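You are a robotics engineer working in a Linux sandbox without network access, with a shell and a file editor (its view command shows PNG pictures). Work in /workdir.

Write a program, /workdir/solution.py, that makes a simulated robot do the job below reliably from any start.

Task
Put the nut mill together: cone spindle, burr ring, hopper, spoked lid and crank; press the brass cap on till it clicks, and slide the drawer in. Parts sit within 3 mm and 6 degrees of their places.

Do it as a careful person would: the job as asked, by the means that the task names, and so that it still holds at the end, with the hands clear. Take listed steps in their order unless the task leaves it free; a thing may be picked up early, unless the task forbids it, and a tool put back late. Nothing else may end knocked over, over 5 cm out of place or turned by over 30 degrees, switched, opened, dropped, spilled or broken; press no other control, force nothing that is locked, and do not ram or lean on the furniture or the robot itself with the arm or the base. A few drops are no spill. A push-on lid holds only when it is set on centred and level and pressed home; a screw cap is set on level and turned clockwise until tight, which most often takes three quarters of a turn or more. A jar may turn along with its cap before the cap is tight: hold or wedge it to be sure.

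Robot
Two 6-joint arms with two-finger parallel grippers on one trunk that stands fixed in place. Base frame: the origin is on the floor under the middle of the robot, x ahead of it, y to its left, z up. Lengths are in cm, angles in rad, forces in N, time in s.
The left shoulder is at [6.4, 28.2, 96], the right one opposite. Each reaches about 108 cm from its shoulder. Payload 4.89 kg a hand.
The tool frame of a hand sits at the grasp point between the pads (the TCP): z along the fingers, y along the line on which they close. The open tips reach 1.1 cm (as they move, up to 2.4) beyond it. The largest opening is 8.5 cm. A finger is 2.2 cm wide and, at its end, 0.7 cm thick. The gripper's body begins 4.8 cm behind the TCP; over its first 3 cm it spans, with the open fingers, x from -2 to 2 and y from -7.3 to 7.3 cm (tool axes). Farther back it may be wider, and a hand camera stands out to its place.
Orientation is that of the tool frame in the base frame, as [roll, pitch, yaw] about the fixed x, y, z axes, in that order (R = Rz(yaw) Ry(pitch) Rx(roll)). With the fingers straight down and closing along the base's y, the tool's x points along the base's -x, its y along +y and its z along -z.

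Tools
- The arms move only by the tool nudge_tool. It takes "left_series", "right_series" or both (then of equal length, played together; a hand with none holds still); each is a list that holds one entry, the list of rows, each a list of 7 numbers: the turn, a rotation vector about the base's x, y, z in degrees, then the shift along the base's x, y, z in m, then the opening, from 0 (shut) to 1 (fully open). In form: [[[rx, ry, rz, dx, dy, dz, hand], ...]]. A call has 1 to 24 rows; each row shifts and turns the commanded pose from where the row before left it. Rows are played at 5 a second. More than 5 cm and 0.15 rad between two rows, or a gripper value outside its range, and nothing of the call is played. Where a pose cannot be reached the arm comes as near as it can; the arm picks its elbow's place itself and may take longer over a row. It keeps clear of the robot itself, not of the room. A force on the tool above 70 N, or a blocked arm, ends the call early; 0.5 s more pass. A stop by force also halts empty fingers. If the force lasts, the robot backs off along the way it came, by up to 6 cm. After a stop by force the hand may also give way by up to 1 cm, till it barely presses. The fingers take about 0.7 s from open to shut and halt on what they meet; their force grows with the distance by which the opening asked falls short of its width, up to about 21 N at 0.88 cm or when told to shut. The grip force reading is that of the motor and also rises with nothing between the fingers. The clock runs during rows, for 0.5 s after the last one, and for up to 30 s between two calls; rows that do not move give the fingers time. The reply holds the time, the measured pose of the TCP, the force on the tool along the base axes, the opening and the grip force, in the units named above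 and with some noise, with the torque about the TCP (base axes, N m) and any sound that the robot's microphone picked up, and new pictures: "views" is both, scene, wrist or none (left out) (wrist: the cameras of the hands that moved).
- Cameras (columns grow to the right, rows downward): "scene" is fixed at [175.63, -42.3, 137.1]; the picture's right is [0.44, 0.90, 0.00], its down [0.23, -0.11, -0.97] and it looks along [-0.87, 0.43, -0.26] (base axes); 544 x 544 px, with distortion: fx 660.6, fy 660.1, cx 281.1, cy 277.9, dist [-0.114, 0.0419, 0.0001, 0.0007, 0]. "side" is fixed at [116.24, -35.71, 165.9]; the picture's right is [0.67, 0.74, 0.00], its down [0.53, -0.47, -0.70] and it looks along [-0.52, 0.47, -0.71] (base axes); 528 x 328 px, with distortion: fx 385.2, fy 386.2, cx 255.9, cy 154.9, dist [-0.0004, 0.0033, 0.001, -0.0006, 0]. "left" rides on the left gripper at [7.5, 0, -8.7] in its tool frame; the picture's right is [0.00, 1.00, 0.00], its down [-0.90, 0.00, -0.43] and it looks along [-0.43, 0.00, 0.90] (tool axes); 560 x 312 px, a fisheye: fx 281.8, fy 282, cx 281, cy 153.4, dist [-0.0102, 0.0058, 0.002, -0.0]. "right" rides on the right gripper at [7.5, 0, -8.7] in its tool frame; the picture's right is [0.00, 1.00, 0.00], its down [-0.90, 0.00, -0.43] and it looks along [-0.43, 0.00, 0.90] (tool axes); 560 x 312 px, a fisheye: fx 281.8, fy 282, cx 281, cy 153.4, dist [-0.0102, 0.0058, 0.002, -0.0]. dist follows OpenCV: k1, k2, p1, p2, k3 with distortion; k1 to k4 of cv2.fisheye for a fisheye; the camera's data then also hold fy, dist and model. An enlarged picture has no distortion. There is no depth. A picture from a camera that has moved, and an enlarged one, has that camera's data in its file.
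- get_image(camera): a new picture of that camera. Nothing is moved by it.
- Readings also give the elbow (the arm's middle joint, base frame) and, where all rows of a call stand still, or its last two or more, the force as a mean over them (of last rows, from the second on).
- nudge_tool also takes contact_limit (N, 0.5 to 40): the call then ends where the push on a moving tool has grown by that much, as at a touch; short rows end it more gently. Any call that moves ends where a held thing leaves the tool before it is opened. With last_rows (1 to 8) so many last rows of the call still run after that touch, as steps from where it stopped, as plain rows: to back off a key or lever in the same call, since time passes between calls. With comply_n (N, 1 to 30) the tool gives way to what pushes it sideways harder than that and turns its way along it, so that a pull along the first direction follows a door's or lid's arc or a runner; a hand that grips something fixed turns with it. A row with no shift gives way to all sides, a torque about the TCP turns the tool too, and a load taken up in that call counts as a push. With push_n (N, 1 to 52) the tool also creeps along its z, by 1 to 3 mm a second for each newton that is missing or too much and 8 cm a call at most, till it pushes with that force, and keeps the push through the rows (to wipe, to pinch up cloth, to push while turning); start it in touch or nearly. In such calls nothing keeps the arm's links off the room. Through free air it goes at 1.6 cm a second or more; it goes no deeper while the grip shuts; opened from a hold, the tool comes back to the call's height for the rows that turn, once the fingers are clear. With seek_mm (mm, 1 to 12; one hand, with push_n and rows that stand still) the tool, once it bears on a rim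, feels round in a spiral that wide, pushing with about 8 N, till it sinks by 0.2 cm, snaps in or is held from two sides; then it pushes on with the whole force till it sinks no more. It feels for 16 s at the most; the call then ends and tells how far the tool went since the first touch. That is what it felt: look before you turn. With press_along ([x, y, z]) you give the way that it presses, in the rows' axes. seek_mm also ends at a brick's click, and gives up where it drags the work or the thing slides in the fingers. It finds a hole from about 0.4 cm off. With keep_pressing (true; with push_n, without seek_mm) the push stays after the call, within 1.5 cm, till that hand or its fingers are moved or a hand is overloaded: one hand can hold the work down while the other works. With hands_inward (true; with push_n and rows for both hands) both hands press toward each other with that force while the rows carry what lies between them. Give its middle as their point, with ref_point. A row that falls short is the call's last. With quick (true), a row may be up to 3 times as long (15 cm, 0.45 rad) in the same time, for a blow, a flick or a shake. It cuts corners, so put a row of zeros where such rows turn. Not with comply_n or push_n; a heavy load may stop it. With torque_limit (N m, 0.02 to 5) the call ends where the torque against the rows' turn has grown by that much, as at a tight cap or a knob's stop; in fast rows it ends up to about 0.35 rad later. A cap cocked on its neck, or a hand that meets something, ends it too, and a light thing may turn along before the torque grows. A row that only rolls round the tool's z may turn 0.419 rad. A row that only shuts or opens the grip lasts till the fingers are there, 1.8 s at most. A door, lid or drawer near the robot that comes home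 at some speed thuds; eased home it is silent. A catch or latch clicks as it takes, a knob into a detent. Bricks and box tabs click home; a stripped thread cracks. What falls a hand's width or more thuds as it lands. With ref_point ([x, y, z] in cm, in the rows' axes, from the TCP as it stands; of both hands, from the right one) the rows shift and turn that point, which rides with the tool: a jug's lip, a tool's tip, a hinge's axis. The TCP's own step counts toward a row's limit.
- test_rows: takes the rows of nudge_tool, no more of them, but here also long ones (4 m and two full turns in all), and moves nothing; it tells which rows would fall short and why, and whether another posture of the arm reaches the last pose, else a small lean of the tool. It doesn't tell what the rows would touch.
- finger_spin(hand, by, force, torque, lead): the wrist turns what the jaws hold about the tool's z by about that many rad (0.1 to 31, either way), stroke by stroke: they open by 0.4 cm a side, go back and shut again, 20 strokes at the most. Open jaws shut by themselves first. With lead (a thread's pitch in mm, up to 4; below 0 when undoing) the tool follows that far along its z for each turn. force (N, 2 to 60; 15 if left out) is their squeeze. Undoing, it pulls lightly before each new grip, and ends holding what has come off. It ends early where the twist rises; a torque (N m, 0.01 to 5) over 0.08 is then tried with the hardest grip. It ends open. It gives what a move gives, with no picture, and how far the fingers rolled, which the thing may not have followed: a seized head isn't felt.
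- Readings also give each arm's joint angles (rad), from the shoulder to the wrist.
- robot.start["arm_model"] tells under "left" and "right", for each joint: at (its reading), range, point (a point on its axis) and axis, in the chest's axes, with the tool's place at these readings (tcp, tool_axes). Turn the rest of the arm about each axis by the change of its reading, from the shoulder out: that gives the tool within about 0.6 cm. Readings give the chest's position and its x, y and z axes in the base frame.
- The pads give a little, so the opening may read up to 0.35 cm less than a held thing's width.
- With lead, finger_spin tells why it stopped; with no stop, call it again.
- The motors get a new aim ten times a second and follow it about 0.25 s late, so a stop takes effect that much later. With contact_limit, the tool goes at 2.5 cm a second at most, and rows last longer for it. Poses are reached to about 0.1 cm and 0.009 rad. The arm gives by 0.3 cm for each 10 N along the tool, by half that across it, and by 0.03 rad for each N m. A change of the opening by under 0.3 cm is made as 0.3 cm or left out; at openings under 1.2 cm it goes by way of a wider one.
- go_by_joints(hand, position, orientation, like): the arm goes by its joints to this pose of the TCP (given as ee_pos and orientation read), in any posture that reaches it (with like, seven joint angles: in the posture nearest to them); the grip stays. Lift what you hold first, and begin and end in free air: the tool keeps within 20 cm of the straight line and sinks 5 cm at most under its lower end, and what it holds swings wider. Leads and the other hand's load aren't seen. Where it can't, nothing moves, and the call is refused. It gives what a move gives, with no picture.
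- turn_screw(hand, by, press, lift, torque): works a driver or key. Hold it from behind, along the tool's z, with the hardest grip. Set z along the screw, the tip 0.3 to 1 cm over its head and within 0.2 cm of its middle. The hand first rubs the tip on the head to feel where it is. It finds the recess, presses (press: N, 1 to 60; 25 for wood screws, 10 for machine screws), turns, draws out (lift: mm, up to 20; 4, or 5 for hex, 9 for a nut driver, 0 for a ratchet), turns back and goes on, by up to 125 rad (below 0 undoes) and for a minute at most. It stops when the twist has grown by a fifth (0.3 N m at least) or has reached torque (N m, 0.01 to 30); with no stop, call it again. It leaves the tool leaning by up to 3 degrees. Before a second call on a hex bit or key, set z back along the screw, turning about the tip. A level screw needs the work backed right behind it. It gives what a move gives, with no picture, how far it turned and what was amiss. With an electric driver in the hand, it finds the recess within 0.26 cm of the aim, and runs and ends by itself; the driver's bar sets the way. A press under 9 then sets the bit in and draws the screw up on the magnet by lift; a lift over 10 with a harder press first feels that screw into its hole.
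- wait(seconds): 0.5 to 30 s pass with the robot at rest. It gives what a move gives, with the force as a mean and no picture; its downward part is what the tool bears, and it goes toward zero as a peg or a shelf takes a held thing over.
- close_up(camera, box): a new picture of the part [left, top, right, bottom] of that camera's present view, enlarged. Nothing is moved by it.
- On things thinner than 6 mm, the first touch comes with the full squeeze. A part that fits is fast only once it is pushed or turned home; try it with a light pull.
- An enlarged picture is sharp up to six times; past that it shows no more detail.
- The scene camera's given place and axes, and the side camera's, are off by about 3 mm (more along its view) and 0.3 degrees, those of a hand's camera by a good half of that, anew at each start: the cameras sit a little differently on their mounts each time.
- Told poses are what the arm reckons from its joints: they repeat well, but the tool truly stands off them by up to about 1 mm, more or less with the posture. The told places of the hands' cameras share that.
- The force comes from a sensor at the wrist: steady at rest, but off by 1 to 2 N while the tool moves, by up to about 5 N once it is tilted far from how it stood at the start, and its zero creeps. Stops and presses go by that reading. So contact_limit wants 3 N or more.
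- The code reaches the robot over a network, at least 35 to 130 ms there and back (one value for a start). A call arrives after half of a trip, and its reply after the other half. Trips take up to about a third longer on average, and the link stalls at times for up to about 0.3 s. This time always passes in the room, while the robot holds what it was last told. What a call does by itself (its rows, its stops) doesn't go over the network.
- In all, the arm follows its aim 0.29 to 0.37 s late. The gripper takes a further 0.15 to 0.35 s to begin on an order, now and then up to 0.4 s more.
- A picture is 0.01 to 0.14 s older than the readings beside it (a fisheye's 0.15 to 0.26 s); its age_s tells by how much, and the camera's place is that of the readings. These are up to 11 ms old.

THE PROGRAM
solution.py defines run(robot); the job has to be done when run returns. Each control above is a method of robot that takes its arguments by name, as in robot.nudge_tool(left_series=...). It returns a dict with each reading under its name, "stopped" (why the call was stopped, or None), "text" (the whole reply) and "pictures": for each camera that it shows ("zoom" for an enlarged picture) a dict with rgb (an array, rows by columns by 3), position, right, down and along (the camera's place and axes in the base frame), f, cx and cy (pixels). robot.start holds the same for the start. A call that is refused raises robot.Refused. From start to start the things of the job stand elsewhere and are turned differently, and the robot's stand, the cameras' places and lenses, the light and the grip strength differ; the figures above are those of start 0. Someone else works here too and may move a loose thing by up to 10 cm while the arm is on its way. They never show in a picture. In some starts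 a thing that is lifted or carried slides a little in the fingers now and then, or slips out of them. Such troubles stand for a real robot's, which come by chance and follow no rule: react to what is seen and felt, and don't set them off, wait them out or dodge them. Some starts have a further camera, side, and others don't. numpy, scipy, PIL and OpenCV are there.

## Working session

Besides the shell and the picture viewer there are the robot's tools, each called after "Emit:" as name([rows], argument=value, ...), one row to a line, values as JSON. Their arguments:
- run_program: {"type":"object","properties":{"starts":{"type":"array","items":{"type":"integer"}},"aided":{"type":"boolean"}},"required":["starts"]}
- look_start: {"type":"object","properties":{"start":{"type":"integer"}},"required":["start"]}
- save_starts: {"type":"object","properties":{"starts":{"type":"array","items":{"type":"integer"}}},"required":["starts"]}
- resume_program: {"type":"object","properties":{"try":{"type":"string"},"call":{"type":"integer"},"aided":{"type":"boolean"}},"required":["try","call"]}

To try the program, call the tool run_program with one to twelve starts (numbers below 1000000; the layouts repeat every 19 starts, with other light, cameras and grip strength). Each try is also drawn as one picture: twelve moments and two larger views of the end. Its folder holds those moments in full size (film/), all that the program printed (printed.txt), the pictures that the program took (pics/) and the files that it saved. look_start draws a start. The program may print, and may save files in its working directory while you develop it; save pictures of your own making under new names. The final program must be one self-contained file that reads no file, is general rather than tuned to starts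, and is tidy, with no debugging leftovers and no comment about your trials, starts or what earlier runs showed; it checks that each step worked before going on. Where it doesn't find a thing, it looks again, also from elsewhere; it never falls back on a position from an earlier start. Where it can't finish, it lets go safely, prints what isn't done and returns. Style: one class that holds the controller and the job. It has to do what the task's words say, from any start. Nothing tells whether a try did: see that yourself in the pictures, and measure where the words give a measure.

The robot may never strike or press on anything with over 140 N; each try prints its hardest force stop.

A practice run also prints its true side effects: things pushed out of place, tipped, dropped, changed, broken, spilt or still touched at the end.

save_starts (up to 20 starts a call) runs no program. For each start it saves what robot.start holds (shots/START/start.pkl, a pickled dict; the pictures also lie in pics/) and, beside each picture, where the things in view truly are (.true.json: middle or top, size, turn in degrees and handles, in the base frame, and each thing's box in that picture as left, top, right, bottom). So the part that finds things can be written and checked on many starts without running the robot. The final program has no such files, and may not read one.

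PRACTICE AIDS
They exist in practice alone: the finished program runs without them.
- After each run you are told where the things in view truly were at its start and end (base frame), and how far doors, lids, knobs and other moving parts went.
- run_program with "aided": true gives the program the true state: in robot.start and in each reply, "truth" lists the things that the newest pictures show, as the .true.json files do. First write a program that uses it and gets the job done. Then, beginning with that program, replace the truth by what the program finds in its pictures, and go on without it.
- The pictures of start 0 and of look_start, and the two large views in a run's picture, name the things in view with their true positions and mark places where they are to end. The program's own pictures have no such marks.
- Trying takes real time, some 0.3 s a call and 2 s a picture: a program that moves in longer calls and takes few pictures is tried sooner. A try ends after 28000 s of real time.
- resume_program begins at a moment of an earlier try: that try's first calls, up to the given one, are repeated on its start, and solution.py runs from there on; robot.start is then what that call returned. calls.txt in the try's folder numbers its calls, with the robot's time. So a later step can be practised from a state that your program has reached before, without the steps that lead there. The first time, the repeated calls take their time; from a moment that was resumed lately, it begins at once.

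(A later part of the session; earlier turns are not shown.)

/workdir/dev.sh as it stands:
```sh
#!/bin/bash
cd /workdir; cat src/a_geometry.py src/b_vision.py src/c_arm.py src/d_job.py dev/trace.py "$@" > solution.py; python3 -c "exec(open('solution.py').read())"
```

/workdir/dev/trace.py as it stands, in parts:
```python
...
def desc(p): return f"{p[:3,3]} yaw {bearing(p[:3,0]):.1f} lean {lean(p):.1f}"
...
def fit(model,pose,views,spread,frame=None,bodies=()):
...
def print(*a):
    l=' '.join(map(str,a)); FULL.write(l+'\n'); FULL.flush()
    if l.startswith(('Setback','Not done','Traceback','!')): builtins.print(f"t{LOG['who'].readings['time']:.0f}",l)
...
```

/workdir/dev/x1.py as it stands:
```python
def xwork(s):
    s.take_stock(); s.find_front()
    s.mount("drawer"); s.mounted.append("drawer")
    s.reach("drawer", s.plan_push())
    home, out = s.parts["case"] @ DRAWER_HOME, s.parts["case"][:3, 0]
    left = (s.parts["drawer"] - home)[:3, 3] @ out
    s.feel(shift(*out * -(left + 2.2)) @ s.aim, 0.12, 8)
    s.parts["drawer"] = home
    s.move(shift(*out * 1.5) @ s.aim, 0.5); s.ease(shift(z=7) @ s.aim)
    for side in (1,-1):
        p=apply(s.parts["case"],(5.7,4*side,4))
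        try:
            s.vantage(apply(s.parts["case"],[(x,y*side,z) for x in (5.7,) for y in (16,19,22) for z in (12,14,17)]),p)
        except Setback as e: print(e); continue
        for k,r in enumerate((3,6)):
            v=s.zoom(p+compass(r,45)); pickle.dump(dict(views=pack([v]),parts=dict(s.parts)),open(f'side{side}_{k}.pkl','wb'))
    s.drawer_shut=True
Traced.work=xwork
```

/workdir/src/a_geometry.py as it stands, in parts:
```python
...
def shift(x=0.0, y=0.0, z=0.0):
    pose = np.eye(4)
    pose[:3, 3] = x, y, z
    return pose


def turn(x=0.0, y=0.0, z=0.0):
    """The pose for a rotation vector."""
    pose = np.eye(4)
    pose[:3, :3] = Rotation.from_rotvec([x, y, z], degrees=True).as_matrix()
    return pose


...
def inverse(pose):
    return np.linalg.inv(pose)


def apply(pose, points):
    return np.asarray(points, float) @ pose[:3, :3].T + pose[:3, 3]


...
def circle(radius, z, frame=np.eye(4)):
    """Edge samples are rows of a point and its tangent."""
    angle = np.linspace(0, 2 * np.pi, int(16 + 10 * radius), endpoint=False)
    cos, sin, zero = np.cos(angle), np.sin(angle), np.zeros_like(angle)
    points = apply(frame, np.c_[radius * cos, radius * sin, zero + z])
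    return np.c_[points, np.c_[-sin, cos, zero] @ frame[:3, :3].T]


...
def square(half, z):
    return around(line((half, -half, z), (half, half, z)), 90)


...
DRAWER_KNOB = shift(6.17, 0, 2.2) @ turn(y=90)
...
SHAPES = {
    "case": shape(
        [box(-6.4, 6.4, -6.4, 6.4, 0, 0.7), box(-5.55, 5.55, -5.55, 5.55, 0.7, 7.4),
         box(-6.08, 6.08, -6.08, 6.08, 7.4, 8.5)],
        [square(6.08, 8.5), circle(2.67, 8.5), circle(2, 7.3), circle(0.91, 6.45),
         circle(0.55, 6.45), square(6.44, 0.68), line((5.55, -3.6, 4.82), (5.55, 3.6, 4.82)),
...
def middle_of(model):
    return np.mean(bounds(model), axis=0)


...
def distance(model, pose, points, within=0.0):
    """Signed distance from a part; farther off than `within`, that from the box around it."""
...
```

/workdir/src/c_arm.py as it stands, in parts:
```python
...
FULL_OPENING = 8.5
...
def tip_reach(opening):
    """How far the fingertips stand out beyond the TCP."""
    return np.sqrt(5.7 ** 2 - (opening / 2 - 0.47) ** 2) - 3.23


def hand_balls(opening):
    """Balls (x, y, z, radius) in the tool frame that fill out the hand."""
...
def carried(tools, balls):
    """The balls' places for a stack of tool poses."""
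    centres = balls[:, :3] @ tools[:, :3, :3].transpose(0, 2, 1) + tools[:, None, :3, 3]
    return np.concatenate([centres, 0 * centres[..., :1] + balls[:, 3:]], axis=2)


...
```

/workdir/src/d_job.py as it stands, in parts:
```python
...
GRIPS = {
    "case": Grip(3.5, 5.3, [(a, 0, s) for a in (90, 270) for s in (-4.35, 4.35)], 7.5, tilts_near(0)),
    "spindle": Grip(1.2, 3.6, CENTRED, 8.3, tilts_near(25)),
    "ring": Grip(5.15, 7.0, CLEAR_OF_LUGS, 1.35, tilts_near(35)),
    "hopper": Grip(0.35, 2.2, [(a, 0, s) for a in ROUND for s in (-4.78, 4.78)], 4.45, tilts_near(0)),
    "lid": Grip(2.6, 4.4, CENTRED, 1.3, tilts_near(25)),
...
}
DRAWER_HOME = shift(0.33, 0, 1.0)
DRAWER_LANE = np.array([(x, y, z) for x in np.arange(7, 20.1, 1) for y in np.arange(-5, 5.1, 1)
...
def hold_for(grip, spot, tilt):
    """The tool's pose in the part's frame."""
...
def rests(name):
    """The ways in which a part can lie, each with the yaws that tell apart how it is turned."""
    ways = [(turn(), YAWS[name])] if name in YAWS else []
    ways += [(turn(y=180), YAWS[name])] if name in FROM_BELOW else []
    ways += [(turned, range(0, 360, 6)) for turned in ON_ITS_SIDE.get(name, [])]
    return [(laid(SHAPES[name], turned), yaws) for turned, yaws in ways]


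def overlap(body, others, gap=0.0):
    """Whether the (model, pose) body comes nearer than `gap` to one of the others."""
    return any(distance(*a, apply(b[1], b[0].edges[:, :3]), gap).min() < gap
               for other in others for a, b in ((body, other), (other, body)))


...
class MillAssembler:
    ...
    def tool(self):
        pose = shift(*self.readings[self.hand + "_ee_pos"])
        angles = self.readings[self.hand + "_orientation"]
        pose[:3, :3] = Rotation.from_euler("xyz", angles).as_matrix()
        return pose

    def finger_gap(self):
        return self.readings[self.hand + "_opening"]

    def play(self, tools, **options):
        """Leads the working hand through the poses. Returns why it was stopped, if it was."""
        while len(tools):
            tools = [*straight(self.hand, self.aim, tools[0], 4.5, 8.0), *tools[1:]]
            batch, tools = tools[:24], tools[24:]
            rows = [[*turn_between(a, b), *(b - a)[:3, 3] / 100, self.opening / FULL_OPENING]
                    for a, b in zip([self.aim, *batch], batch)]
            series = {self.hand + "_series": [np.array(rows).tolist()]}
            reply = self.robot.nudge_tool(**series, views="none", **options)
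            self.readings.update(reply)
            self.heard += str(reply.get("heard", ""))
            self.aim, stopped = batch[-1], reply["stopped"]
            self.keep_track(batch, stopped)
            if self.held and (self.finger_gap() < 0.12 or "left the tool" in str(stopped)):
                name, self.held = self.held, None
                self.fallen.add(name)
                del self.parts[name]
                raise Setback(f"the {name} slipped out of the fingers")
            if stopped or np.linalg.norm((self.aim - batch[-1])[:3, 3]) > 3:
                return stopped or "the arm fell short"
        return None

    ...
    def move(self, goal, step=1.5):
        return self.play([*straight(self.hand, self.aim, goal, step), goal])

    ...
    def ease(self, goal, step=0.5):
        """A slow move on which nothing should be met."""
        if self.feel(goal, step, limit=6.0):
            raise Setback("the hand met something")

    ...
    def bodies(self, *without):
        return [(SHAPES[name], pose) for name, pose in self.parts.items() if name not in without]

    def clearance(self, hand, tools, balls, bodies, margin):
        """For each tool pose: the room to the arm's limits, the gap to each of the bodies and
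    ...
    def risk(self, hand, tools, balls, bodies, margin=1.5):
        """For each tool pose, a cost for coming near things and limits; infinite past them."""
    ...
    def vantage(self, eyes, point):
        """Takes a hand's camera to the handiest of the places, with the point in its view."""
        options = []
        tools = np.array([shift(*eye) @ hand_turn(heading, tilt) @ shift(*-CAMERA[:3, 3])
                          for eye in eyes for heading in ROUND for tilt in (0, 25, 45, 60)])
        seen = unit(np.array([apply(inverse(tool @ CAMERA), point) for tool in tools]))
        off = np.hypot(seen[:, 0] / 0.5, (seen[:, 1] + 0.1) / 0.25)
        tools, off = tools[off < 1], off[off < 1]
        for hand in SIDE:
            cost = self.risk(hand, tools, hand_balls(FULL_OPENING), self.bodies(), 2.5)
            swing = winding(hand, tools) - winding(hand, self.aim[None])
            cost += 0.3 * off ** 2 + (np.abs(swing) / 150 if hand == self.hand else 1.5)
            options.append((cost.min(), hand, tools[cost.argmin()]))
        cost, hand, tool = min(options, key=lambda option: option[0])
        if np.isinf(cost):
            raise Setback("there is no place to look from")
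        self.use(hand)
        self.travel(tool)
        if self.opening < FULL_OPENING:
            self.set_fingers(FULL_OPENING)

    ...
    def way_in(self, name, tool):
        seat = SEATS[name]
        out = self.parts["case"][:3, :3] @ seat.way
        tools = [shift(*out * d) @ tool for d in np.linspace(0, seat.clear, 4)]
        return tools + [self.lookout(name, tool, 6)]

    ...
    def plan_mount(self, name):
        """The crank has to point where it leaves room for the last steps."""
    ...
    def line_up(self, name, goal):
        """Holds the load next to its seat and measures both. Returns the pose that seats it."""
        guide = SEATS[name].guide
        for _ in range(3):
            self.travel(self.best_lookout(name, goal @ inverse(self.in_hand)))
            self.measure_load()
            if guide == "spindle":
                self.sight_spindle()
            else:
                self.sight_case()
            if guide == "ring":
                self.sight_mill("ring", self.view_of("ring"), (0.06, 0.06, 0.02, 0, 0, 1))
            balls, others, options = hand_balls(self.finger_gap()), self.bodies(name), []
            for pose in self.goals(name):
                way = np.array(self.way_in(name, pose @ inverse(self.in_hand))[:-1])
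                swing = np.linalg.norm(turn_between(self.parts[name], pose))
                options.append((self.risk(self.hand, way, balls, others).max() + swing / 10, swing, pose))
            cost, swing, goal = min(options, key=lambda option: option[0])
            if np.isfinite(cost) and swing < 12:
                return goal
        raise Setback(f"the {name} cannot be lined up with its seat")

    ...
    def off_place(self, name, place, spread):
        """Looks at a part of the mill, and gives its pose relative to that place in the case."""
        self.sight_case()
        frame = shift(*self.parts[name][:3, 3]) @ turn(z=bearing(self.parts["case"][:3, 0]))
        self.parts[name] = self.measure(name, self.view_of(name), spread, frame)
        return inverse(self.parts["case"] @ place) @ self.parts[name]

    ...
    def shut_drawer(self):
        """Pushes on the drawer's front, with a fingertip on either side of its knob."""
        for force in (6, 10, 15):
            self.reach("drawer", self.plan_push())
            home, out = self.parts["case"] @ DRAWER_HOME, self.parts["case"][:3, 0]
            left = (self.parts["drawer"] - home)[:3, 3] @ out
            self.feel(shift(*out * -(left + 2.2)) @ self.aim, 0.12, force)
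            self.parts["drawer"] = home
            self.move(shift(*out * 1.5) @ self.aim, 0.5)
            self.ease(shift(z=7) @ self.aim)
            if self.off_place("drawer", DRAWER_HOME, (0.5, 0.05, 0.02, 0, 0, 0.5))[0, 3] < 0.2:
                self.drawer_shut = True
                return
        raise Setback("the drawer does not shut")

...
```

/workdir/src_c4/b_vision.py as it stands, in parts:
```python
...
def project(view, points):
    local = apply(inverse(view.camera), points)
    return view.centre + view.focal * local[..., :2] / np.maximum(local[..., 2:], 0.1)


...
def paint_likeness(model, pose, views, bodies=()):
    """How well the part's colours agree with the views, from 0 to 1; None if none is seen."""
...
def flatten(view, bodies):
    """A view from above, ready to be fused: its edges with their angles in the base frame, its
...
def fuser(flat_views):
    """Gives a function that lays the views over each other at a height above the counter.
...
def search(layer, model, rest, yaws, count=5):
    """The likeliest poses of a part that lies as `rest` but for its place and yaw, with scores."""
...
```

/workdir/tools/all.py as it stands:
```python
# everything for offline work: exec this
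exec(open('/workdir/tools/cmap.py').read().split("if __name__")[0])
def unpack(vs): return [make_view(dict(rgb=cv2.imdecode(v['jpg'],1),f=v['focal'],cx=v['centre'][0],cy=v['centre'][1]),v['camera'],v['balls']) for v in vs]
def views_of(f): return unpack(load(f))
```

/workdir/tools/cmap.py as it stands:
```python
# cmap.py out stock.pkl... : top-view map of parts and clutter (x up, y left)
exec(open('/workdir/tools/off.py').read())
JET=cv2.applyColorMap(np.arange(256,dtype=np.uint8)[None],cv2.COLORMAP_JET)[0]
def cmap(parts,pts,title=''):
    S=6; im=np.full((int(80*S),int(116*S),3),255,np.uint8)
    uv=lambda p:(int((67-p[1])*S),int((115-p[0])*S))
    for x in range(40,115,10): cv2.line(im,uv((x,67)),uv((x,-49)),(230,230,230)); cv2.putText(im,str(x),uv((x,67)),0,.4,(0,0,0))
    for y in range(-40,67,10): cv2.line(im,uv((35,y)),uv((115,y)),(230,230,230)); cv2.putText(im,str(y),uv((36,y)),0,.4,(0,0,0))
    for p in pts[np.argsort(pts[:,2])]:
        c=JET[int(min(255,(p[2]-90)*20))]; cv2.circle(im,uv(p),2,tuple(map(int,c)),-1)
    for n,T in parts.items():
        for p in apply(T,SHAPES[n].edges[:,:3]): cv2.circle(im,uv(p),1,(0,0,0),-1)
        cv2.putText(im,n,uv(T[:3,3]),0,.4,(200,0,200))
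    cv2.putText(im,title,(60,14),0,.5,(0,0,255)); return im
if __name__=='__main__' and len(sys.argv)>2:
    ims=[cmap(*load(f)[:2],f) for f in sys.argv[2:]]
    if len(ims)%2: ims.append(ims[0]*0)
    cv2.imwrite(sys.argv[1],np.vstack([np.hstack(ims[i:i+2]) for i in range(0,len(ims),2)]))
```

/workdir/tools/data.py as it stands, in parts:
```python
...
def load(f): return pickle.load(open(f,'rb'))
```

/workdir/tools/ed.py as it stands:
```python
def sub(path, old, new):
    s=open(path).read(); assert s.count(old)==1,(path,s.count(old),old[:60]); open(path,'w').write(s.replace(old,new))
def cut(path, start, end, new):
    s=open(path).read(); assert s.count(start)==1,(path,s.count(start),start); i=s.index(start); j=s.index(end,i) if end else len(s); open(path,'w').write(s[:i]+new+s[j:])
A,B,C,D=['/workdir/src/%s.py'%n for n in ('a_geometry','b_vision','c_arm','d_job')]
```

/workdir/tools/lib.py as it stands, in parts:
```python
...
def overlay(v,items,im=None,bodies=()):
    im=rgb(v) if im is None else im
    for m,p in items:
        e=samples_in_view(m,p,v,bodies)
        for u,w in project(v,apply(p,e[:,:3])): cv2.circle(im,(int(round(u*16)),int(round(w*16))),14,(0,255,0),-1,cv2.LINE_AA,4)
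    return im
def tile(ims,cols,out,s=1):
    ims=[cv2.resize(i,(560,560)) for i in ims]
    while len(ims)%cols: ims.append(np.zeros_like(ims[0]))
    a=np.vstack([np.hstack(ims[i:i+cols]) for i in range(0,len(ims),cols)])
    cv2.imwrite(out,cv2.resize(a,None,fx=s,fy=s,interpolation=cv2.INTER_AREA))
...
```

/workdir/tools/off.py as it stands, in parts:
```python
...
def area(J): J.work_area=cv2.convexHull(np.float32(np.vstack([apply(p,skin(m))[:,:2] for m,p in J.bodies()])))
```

```bash
cd /workdir; cat > /tmp/t3.py <<'E'
exec(open('/workdir/tools/all.py').read())
J=job(2,'/workdir/runs/019_start2/stock1.pkl'); area(J)
J.parts['case']=J.parts['case']@turn(z=180)
p=J.plan_mount('drawer'); print(p.cost,p.hand,p.hold)
way=np.array(J.way_in('drawer',p.goal@p.hold))
for w in (7.2,7.6):
    b=hand_balls(w); c=carried(way,b)
    g=distance(SHAPES['case'],J.parts['case'],c[...,:3],9)-c[...,3]
    print(g.min(1),b[g.argmin(1)])
for sp in GRIPS['drawer'].spots:
  for t in (0,12,25,35,45):
    T=p.goal@hold_for(GRIPS['drawer'],sp,t); b=hand_balls(7.2); c=carried(T[None],b); g=distance(SHAPES['case'],J.parts['case'],c[...,:3],9)-c[...,3]
    print(sp,t,g.min().round(2),b[g.argmin()])
E
python3 /tmp/t3.py
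```

```text
4.119909270693711 right [[-0.91  0.   -0.42  2.87]
 [ 0.    1.    0.   -0.  ]
 [ 0.42  0.   -0.91  2.85]
 [ 0.    0.    0.    1.  ]]
[0.95 3.09 5.01 6.96 8.8 ] [[ 0.7  -4.    1.13  0.45]
 [ 0.7   4.    1.13  0.45]
 [ 0.7   4.    1.13  0.45]
 [ 0.7   4.    1.13  0.45]
 [ 0.7   4.    0.43  0.45]]
[1.01 3.15 5.12 7.06 8.56] [[ 0.7   4.2   1.    0.45]
 [ 0.7   4.2   1.    0.45]
 [ 0.7  -4.2   1.    0.45]
 [ 0.7   4.2   1.    0.45]
 [ 0.7   4.2   1.    0.45]]
(180, -2.0, 0) 0 -0.88 [ 1.2   3.63 -4.22  0.8 ]
(180, -2.0, 0) 12 -0.13 [ 1.2  -4.4  -3.07  0.8 ]
(180, -2.0, 0) 25 0.15 [ 0.7  -4.    1.13  0.45]
(180, -2.0, 0) 35 0.27 [ 0.7  -4.    1.13  0.45]
(180, -2.0, 0) 45 0.51 [0.7  4.   1.13 0.45]
(180, -2.8, 0) 0 -0.08 [ 1.2  -3.63 -4.22  0.8 ]
(180, -2.8, 0) 12 0.63 [ 1.2  -4.4  -3.07  0.8 ]
(180, -2.8, 0) 25 0.95 [ 0.7  -4.    1.13  0.45]
(180, -2.8, 0) 35 1.07 [0.7  4.   1.13 0.45]
(180, -2.8, 0) 45 1.31 [0.7  4.   1.13 0.45]
(180, -3.6, 0) 0 0.72 [ 1.2   3.63 -4.22  0.8 ]
(180, -3.6, 0) 12 1.42 [ 1.2  -4.4  -3.07  0.8 ]
(180, -3.6, 0) 25 1.75 [ 0.7  -4.    1.13  0.45]
(180, -3.6, 0) 35 1.87 [0.7  4.   1.13 0.45]
(180, -3.6, 0) 45 2.11 [0.7  4.   1.13 0.45]
```

```bash
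cd /workdir; cat >> /tmp/t3.py <<'E'
print(J.clearance(p.hand,way,hand_balls(7.2),J.bodies('drawer'),1.5)[:2],list(J.parts))
E
python3 /tmp/t3.py | tail -12
```

```text
(180, -3.6, 0) 25 1.75 [ 0.7  -4.    1.13  0.45]
(180, -3.6, 0) 35 1.87 [0.7  4.   1.13 0.45]
(180, -3.6, 0) 45 2.11 [0.7  4.   1.13 0.45]
(array([0.96, 1.09, 1.23, 1.37, 1.52]), array([[ 0.95,  2.24,  4.37,  6.5 ,  8.5 ],
       [10.12, 11.69, 13.27, 14.98, 16.68],
       [15.1 , 14.94, 15.05, 15.4 , 16.92],
       [24.85, 26.73, 28.66, 30.61, 32.54],
       [14.95, 16.99, 19.05, 21.12, 23.45],
       [ 3.21,  1.57,  0.32, -0.04,  2.82],
       [24.61, 26.74, 28.87, 31.  , 33.26],
       [15.63, 17.42, 19.28, 21.18, 23.49],
       [ 2.22,  2.22,  2.22,  2.22,  5.22]])) ['case', 'hopper', 'lid', 'drawer', 'crank', 'block', 'ring', 'cap', 'spindle']
```

```bash
cd /workdir; python3 - <<'E'
exec(open('tools/ed.py').read())
sub(D,'''            balls, others, options = hand_balls(self.finger_gap()), self.bodies(name), []
''','''            balls = hand_balls(self.finger_gap()) - [0, 0, 0, 0.3]
            others, options = self.bodies(name), []
''')
E
./dev.sh dev/x1.py; rm -f log.txt
```

```text
(no output)
```

Emit:
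run_program(starts=[7])

```text
start 7: the program ran to its end; ended at 258 s after 115 calls; force stops 0; side effects: none; picture: runs/020_start7/film.png
truly, at the start (base frame, cm): nut mill case middle [78.9, 14.5, 94.2], turned -93.0 degrees; cone spindle middle [79.6, 31.3, 97.1], turned -127.0 degrees; burr ring middle [65.6, 5.6, 91.2], turned -63.0 degrees; hopper middle [78.6, -1.9, 92.7], turned -156.0 degrees; spoked lid middle [65.4, -15.7, 91.3], turned 100.0 degrees; crank middle [90.5, 18.8, 92.0], turned -88.0 degrees; mill drawer middle [64.5, 19.3, 92.2], turned -9.0 degrees; brass cap middle [76.5, 38.9, 90.9], turned -51.0 degrees; spindle block middle [79.6, 31.3, 90.9], turned -127.0 degrees
truly, at the end (base frame, cm): nut mill case middle [78.9, 14.5, 94.2], turned -93.0 degrees; cone spindle middle [79.6, 31.3, 97.1], turned -127.0 degrees; burr ring middle [65.6, 5.6, 91.2], turned -63.0 degrees; hopper middle [78.7, -2.9, 92.7], turned -158.0 degrees; spoked lid middle [65.4, -15.7, 91.3], turned 100.0 degrees; crank middle [90.5, 18.8, 92.0], turned -88.0 degrees; mill drawer middle [76.4, 14.6, 93.2], turned -93.0 degrees; brass cap middle [76.5, 38.9, 90.9], turned -51.0 degrees
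truly, parts that move: kitchen scale tare button slides from 0 (shut) to 2 (open) mm: -0 at the start, -0 to -0 on the way, -0 at the end
```

```bash
cd /workdir; tail -12 runs/020_start7/log.txt; cat > /tmp/t2.py <<'E'
exec(open('/workdir/tools/all.py').read())
ims=[]
for f in sorted(glob.glob('/workdir/runs/020_start7/side*.pkl')):
    D=load(f); v=unpack(D['views'])[0]; im=cv2.imdecode(D['views'][0]['jpg'],1)[...,::-1]
    im=np.clip(255*(im/255.)**0.6,0,255).astype(np.uint8).copy()
    c=fit(SHAPES['case'],D['parts']['case'],[v],(.2,.2,.1,0,0,1)).pose
    overlay(v,[(SHAPES['drawer'],c@shift(0.33,0,1))],im,[(SHAPES['case'],c)]); ims.append(im)
tile(ims,2,'/tmp/a.png')
E
python3 /tmp/t2.py
```

```text
   fit009 drawer sup 0.90 [64.75 21.26 89.94] yaw -98.7 lean 0.0 d [-0.    0.02  0.06] r [-0. -0. -0.]
   fit010 drawer sup 0.93 [64.74 21.27 92.86] yaw -98.7 lean 0.1 d [-0.01  0.04 -0.07] r [-0.12 -0.03 -0.01]
   fit011 drawer sup 0.96 [65.05 15.32 94.21] yaw 176.9 lean 0.6 d [-0.07  0.16 -0.  ] r [-0.16  0.3  -0.04]
   fit012 case sup 0.97 [78.87 14.65 90.06] yaw 176.9 lean 0.0 d [ 0.03  0.15 -0.06] r [-0.   -0.    0.02]
PLAN drawer t196 right head -3->-3 tilt 35->35 cost 1.1 goal [79.84 14.6  91.06] yaw 176.9 lean 0.0
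   fit013 drawer sup 0.70 [73.66 14.95 91.09] yaw 177.7 lean 0.1 d [-0.19  0.13 -0.09] r [-0.   -0.    0.89]
   fit014 drawer sup 0.70 [73.66 14.93 90.91] yaw 177.9 lean 0.1 d [-0.   -0.02 -0.18] r [-0.  -0.   0.2]
   t220 [8] stop=in row 24 (right hand): touch p [69.9  14.83 94.67] off [-1.69 -0.05 -0.01] F [-2.0, 1.1, 0.2] T [-0.12, 0.0, -0.14] op 3.16
   ROUTE gap -0.5 at row 46/47 held None
   t239 [8.0] stop=in row 6 (right hand): touch p [74.21  2.39 97.39] off [-0.03  0.05  1.23] F [-2.7, 3.6, -0.6] T [-0.14, -0.23, -0.51] op 3.16
the arm was stopped on its way
   ROUTE gap 0.3 at row 16/17 held None
```

View /tmp/a.png

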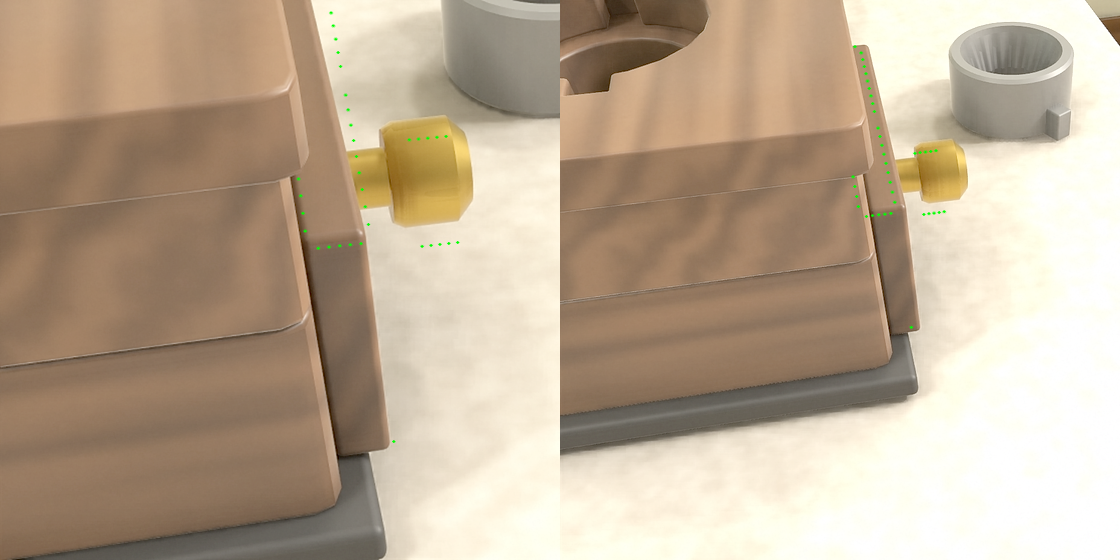

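```bash
cd /workdir; cat > /tmp/t2.py <<'E'
exec(open('/workdir/tools/all.py').read())
ims=[]
for f in sorted(glob.glob('/workdir/runs/020_start7/side*.pkl'))[::-1][:1]*2:
    D=load(f); v=unpack(D['views'])[0]; im=cv2.imdecode(D['views'][0]['jpg'],1)[...,::-1]
    im=np.clip(255*(im/255.)**0.6,0,255).astype(np.uint8).copy()
    c=fit(SHAPES['case'],D['parts']['case'],[v],(.2,.2,.1,0,0,1)).pose
    h=5.55 if not ims else 5.85
    overlay(v,[(SHAPES['drawer'],c@shift(h-5.22,0,1)),(SHAPES['case'],c)],im,[(SHAPES['case'],c)])
    for z in (0.7,4.82):
        for u in project(v,apply(c,square(h,z)[:,:3])): cv2.circle(im,u.astype(int),2,(0,0,255),-1)
    ims.append(im)
tile(ims,2,'/tmp/a.png')
E
python3 /tmp/t2.py
```

```text
(no output)
```

View /tmp/a.png

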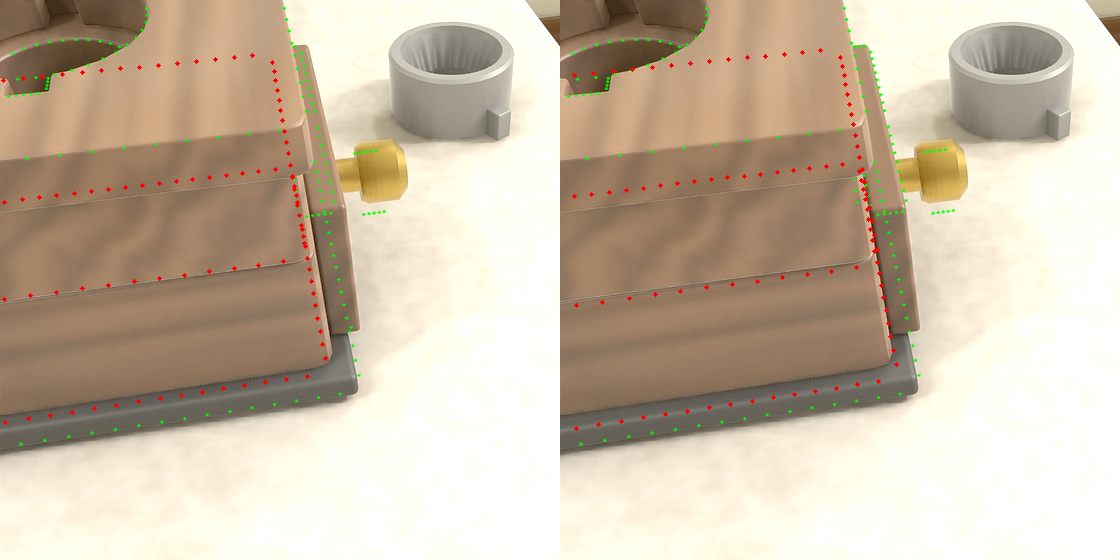

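```bash
cd /workdir; python3 - <<'E'
exec(open('tools/ed.py').read())
sub(D,'DRAWER_HOME = shift(0.33, 0, 1.0)','DRAWER_HOME = shift(0.6, 0, 0.97)')
sub(D,'''            self.parts["drawer"] = home
            self.move(shift(*out * 1.5) @ self.aim, 0.5)
            self.ease(shift(z=7) @ self.aim)
            if self.off_place("drawer", DRAWER_HOME, (0.5, 0.05, 0.02, 0, 0, 0.5))[0, 3] < 0.2:
''','''            tips = apply(self.tool(), [(x, 0, tip_reach(self.finger_gap())) for x in (-1, 1)])
            left = apply(inverse(home @ DRAWER_KNOB), tips)[:, 2].min()
            self.parts["drawer"] = shift(*out * left) @ home
            self.move(shift(*out * 1.5) @ self.aim, 0.5)
            self.ease(shift(z=7) @ self.aim)
            if self.off_place("drawer", DRAWER_HOME, (0.1, 0.05, 0.02, 0, 0, 0.5))[0, 3] < 0.2:
''')
sub(D,'''            cost = self.risk(hand, tools, hand_balls(FULL_OPENING), self.bodies(), 2.5)
''','''            balls = np.vstack([hand_balls(FULL_OPENING), hand_balls(self.readings[hand + "_opening"])])
            cost = self.risk(hand, tools, balls, self.bodies(), 2.5)
''')
E
ls runs/*/exam*.pkl runs/*/survey[2-9].pkl | tr '\n' ' '; grep -h -E "SLIP" runs/*/log.txt | cut -c1-150
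cat > /tmp/t4.py <<'E'
exec(open('/workdir/tools/all.py').read())
for f in sorted(glob.glob('/workdir/runs/01[78]*/exam*.pkl')):
    E=load(f); name=E['name']; views=unpack(E['views']); model=SHAPES[name]
    others=[(SHAPES[n],p) for n,p in E['parts'].items() if n!=name]
    if name in E['parts']:
        p=E['parts'][name]; r=fit(model,p,views,(.05,.05,.05,1,1,1),None,others)
        print(f[14:],name,len(views),desc(p),'sup %.2f paint %.2f'%(r.support,paint_likeness(model,r.pose,views,others)))
    else: print(f[14:],name,'none',desc(E['guess']))
E
timeout 500 python3 -u /tmp/t4.py
```

```text
runs/015_start0/survey2.pkl runs/015_start0/survey3.pkl runs/015_start8/survey2.pkl runs/016_start0/survey2.pkl runs/016_start0/survey3.pkl runs/016_start1/survey2.pkl runs/016_start1/survey3.pkl runs/016_start6/survey2.pkl runs/016_start6/survey3.pkl runs/016_start8/survey2.pkl runs/016_start8/survey3.pkl runs/017_start16/survey2.pkl runs/017_start16/survey3.pkl runs/017_start16/survey4.pkl runs/017_start2/exam1.pkl runs/017_start2/exam2.pkl runs/017_start2/survey2.pkl runs/017_start2/survey3.pkl runs/017_start2/survey4.pkl runs/017_start3/exam1.pkl runs/017_start3/exam2.pkl runs/017_start3/survey2.pkl runs/017_start3/survey3.pkl runs/017_start7/survey2.pkl runs/017_start7/survey3.pkl runs/017_start7/survey4.pkl runs/018_start16/exam1.pkl runs/018_start16/exam2.pkl runs/018_start16/exam3.pkl runs/018_start16/exam4.pkl runs/018_start16/exam5.pkl runs/018_start16/exam6.pkl runs/018_start16/exam7.pkl runs/018_start16/exam8.pkl runs/018_start16/survey2.pkl runs/018_start16/survey3.pkl runs/018_start16/survey4.pkl runs/018_start2/survey2.pkl runs/018_start2/survey3.pkl runs/018_start2/survey4.pkl runs/018_start5/exam1.pkl runs/018_start5/exam2.pkl runs/018_start5/exam3.pkl runs/018_start5/exam4.pkl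 runs/018_start5/exam5.pkl runs/018_start5/survey2.pkl runs/018_start5/survey3.pkl runs/018_start5/survey4.pkl runs/018_start7/exam1.pkl runs/018_start7/survey2.pkl runs/019_start2/exam1.pkl runs/019_start2/exam2.pkl runs/019_start2/exam3.pkl runs/019_start2/survey2.pkl runs/019_start2/survey3.pkl runs/019_start2/survey4.pkl !SLIP ring at [72.01 10.49 93.02] yaw 7.3 lean 0.1 case [87.71 17.49] heard 
!SLIP drawer at [69.88 -8.54 92.92] yaw 39.4 lean 0.1 case [78.82 14.24] heard 
017_start2/exam1.pkl crank 3 [100.85  24.8   89.91] yaw -153.6 lean 0.7 sup 0.91 paint 0.92
017_start2/exam2.pkl drawer 3 [72.76 27.15 89.82] yaw -177.6 lean 0.4 sup 0.77 paint 0.95
017_start3/exam1.pkl lid 3 [ 77.95 -12.58  90.08] yaw 0.2 lean 0.1 sup 0.72 paint 0.79
017_start3/exam2.pkl lid 3 [ 77.96 -12.57  90.07] yaw -0.1 lean 0.3 sup 0.70 paint 0.79
018_start16/exam1.pkl ring none [86.67 10.79 92.55] yaw 6.0 lean 90.0
018_start16/exam2.pkl ring none [89.27 10.99 92.55] yaw 6.0 lean 90.0
018_start16/exam3.pkl ring none [85.93 24.01 92.55] yaw 6.0 lean 90.0
018_start16/exam4.pkl ring none [106.    -5.8   92.58] yaw 180.0 lean 90.0
018_start16/exam5.pkl ring none [86.87 10.79 92.55] yaw 6.0 lean 90.0
018_start16/exam6.pkl ring none [89.27 10.99 92.55] yaw 6.0 lean 90.0
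018_start16/exam7.pkl ring none [106.    -5.8   92.58] yaw 180.0 lean 90.0
018_start16/exam8.pkl ring none [87.07 10.79 92.55] yaw 6.0 lean 90.0
018_start5/exam1.pkl ring 3 [ 90.96 -16.39  92.81] yaw 96.9 lean 90.7 sup 0.64 paint 0.87
018_start5/exam2.pkl ring none [ 93.2  -27.6   92.58] yaw 90.0 lean 90.0
018_start5/exam3.pkl ring none [ 90.   -15.2   92.58] yaw 0.0 lean 90.0
018_start5/exam4.pkl ring none [ 91.   -13.2   92.58] yaw 180.0 lean 90.0
018_start5/exam5.pkl ring none [ 90.39 -15.73  92.55] yaw 84.0 lean 90.0
018_start7/exam1.pkl drawer 3 [69.15 -7.34 89.9 ] yaw 15.7 lean 0.1 sup 0.92 paint 0.89
```

```bash
cd /workdir; for d in runs/01[5-8]*; do echo "$d: $(grep -h -E 'Setback|^STOCK' $d/log.txt $d/printed.txt 2>/dev/null | sed -E 's/STOCK.*/S/; s/.*Setback: the //; s/ out of the fingers//' | head -8 | tr '\n' '|')"; done; python3 -c "
import pickle
for r in ('015_start0','016_start1','017_start7','018_start16'):
    s=pickle.load(open(f'/workdir/runs/{r}/stock1.pkl','rb')); print(r,len(s))"
```

```text
runs/015_start0: S|fingers missed the hopper.|S|arm was stopped on its way.|S|case is not where it was.|fingers missed the hopper.|arm was stopped on its way.|
runs/015_start1: S|
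runs/015_start6: S|
runs/015_start8: S|arm was stopped on its way.|ring slipped.|S|fingers missed the crank.|arm was stopped on its way.|ring slipped.|fingers missed the crank.|
runs/016_start0: S|arm was stopped on its way.|S|arm was stopped on its way.|S|arm was stopped on its way.|arm was stopped on its way.|arm was stopped on its way.|
runs/016_start1: S|ring slipped.|S|cap slipped.|S|Setback: no hand can take the cap to its place.|ring slipped.|cap slipped.|
runs/016_start6: S|arm was stopped on its way.|S|arm was stopped on its way.|S|arm was stopped on its way.|arm was stopped on its way.|arm was stopped on its way.|
runs/016_start8: S|crank slipped.|S|crank is not where it was.|S|crank is not where it was.|crank slipped.|crank is not where it was.|
runs/017_start16: S|arm was stopped on its way.|S|arm was stopped on its way.|S|arm was stopped on its way.|S|arm was stopped on its way.|
runs/017_start2: S|crank is not where it was.|S|crank does not go in.|S|case is not where it was.|S|case is not where it was.|
runs/017_start3: S|lid does not go in.|S|lid does not go in.|S|lid does not go in.|lid does not go in.|
runs/017_start7: S|arm was stopped on its way.|S|arm was stopped on its way.|S|arm was stopped on its way.|S|arm was stopped on its way.|
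runs/018_start16: S|ring slipped.|S|ring is not to be seen.|S|Setback: there is no place to look from.|S|Setback: there is no place to look from.|
runs/018_start2: S|drawer does not shut.|S|drawer is not where it was.|S|drawer does not shut.|S|drawer is not where it was.|
runs/018_start5: S|ring is not where it was.|S|ring does not go in.|S|Setback: no hand can take the ring to its place.|S|ring is not to be seen.|
runs/018_start7: S|drawer slipped.|S|drawer slipped.|
015_start0 3
016_start1 3
017_start7 5
018_start16 5
```

```bash
cd /workdir; cat > /tmp/t5.py <<'E'
exec(open('/workdir/tools/all.py').read())
cases=[('015_start8',2,'ring'),('016_start1',2,'ring'),('016_start1',3,'cap'),('016_start8',2,'crank'),('018_start16',2,'ring'),('018_start5',3,'ring'),('018_start7',2,'drawer')]
for run,k,name in cases:
    views=views_of(f'/workdir/runs/{run}/survey{k}.pkl'); st=load(f'/workdir/runs/{run}/stock{k}.pkl'); parts={n:p for n,p in st[0].items() if n!=name}
    bodies=[(SHAPES[n],p) for n,p in parts.items()]; t=time.time()
    flat=[flatten(v,bodies) for v in views]; layer=fuser(flat); model=SHAPES[name]; out=[]
    for ri,(rest,yaws) in enumerate(rests(name)):
        for sc,pose in search(layer,model,rest,yaws,4):
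            near=sorted(views,key=lambda v:np.linalg.norm(v.camera[:3,3]-pose[:3,3]))[:5]
            r=fit(model,pose,near,(.2,.2,0,0,0,3),shift(*apply(pose,middle_of(model))),bodies); pa=paint_likeness(model,r.pose,near,bodies) or 0
            out.append((r.support*(.6+.4*pa),r.support,pa,sc,ri,r.pose,overlap((model,r.pose),bodies,-0.3)))
    print(run,k,name,'%.0fs'%(time.time()-t))
    for o in sorted(out,key=lambda o:-o[0])[:5]: print('   %.2f sup %.2f paint %.2f search %.2f rest %d'%o[:5],desc(o[5]),o[6])
E
timeout 550 python3 -u /tmp/t5.py
```

```text
015_start8 2 ring 41s
   0.74 sup 0.77 paint 0.90 search 0.42 rest 3 [ 74.34 -10.07  92.55] yaw 2.9 lean 90.0 True
   0.74 sup 0.75 paint 0.95 search 0.41 rest 0 [62.77  0.03 90.  ] yaw 44.4 lean 0.0 False
   0.73 sup 0.76 paint 0.90 search 0.42 rest 4 [ 74.28 -10.07  92.55] yaw -174.8 lean 90.0 True
   0.64 sup 0.65 paint 0.96 search 0.35 rest 1 [62.64  0.07 92.4 ] yaw -134.0 lean 180.0 False
   0.41 sup 0.50 paint 0.57 search 0.16 rest 1 [91.35 -5.96 92.4 ] yaw -117.2 lean 180.0 False
016_start1 2 ring 33s
   0.74 sup 0.78 paint 0.87 search 0.36 rest 0 [66.5  18.63 90.  ] yaw 138.8 lean 0.0 False
   0.58 sup 0.61 paint 0.87 search 0.30 rest 1 [66.5  18.63 92.4 ] yaw -41.3 lean 180.0 False
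   0.51 sup 0.59 paint 0.67 search 0.37 rest 4 [78.01  7.51 92.55] yaw 6.3 lean 90.0 False
   0.49 sup 0.57 paint 0.67 search 0.37 rest 2 [79.38  7.64 92.58] yaw 106.9 lean 90.0 False
   0.49 sup 0.54 paint 0.78 search 0.35 rest 3 [100.24 -10.32  92.55] yaw -92.5 lean 90.0 False
016_start1 3 cap 10s
   0.58 sup 0.73 paint 0.50 search 0.29 rest 0 [91.1 15.7 90. ] yaw -0.0 lean 0.0 False
   0.58 sup 0.73 paint 0.49 search 0.24 rest 1 [91.03 15.7  91.82] yaw 180.0 lean 180.0 False
   0.55 sup 0.72 paint 0.39 search 0.41 rest 2 [91.9  16.13 91.05] yaw 31.7 lean 90.0 False
   0.40 sup 0.62 paint 0.10 search 0.14 rest 2 [93.   56.88 91.05] yaw 13.3 lean 90.0 False
   0.39 sup 0.66 paint 0.00 search 0.06 rest 1 [103.71 -16.17  91.82] yaw 180.0 lean 180.0 False
016_start8 2 crank 16s
   0.64 sup 0.70 paint 0.82 search 0.34 rest 2 [101.88  59.16  91.16] yaw -125.8 lean 80.0 False
   0.47 sup 0.55 paint 0.64 search 0.33 rest 1 [84.72 40.14 91.19] yaw 86.0 lean 80.0 False
   0.47 sup 0.53 paint 0.70 search 0.32 rest 1 [84.76 34.47 91.19] yaw 83.0 lean 80.0 False
   0.45 sup 0.48 paint 0.84 search 0.32 rest 1 [100.58 -28.11  91.19] yaw -17.6 lean 80.0 False
   0.44 sup 0.51 paint 0.68 search 0.33 rest 2 [84.68 47.92 91.16] yaw -84.4 lean 80.0 False
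018_start16 2 ring 40s
   0.65 sup 0.67 paint 0.93 search 0.32 rest 0 [71.99 10.06 90.  ] yaw 4.8 lean 0.0 False
   0.56 sup 0.58 paint 0.92 search 0.28 rest 1 [71.75 10.14 92.4 ] yaw 178.9 lean 180.0 False
   0.40 sup 0.51 paint 0.50 search 0.17 rest 0 [100.97   9.01  90.  ] yaw 15.9 lean 0.0 False
   0.39 sup 0.40 paint 0.98 search 0.42 rest 4 [88.98 11.35 92.55] yaw 9.2 lean 90.0 True
   0.39 sup 0.49 paint 0.49 search 0.14 rest 1 [101.25   9.1   92.4 ] yaw -116.6 lean 180.0 False
018_start5 3 ring 38s
   0.70 sup 0.72 paint 0.94 search 0.33 rest 0 [62.67 -6.44 90.  ] yaw 39.1 lean 0.0 False
   0.55 sup 0.56 paint 0.94 search 0.26 rest 1 [62.47 -6.54 92.4 ] yaw -135.2 lean 180.0 False
   0.52 sup 0.55 paint 0.88 search 0.37 rest 4 [ 95.72 -27.72  92.55] yaw -179.8 lean 90.0 False
   0.49 sup 0.52 paint 0.89 search 0.41 rest 2 [ 93.42 -27.72  92.58] yaw 120.8 lean 90.0 False
   0.48 sup 0.51 paint 0.89 search 0.42 rest 2 [ 89.98 -15.2   92.58] yaw 10.8 lean 90.0 False
018_start7 2 drawer 12s
   0.82 sup 0.85 paint 0.92 search 0.56 rest 0 [69.13 -7.39 90.  ] yaw 15.6 lean 0.0 False
   0.57 sup 0.63 paint 0.78 search 0.38 rest 0 [69.63 -7.26 90.  ] yaw -164.3 lean 0.0 False
   0.38 sup 0.43 paint 0.71 search 0.17 rest 0 [70.78 -8.03 90.  ] yaw -74.2 lean 0.0 False
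   0.29 sup 0.33 paint 0.70 search 0.17 rest 0 [96.25 42.77 90.  ] yaw 179.1 lean 0.0 False
```

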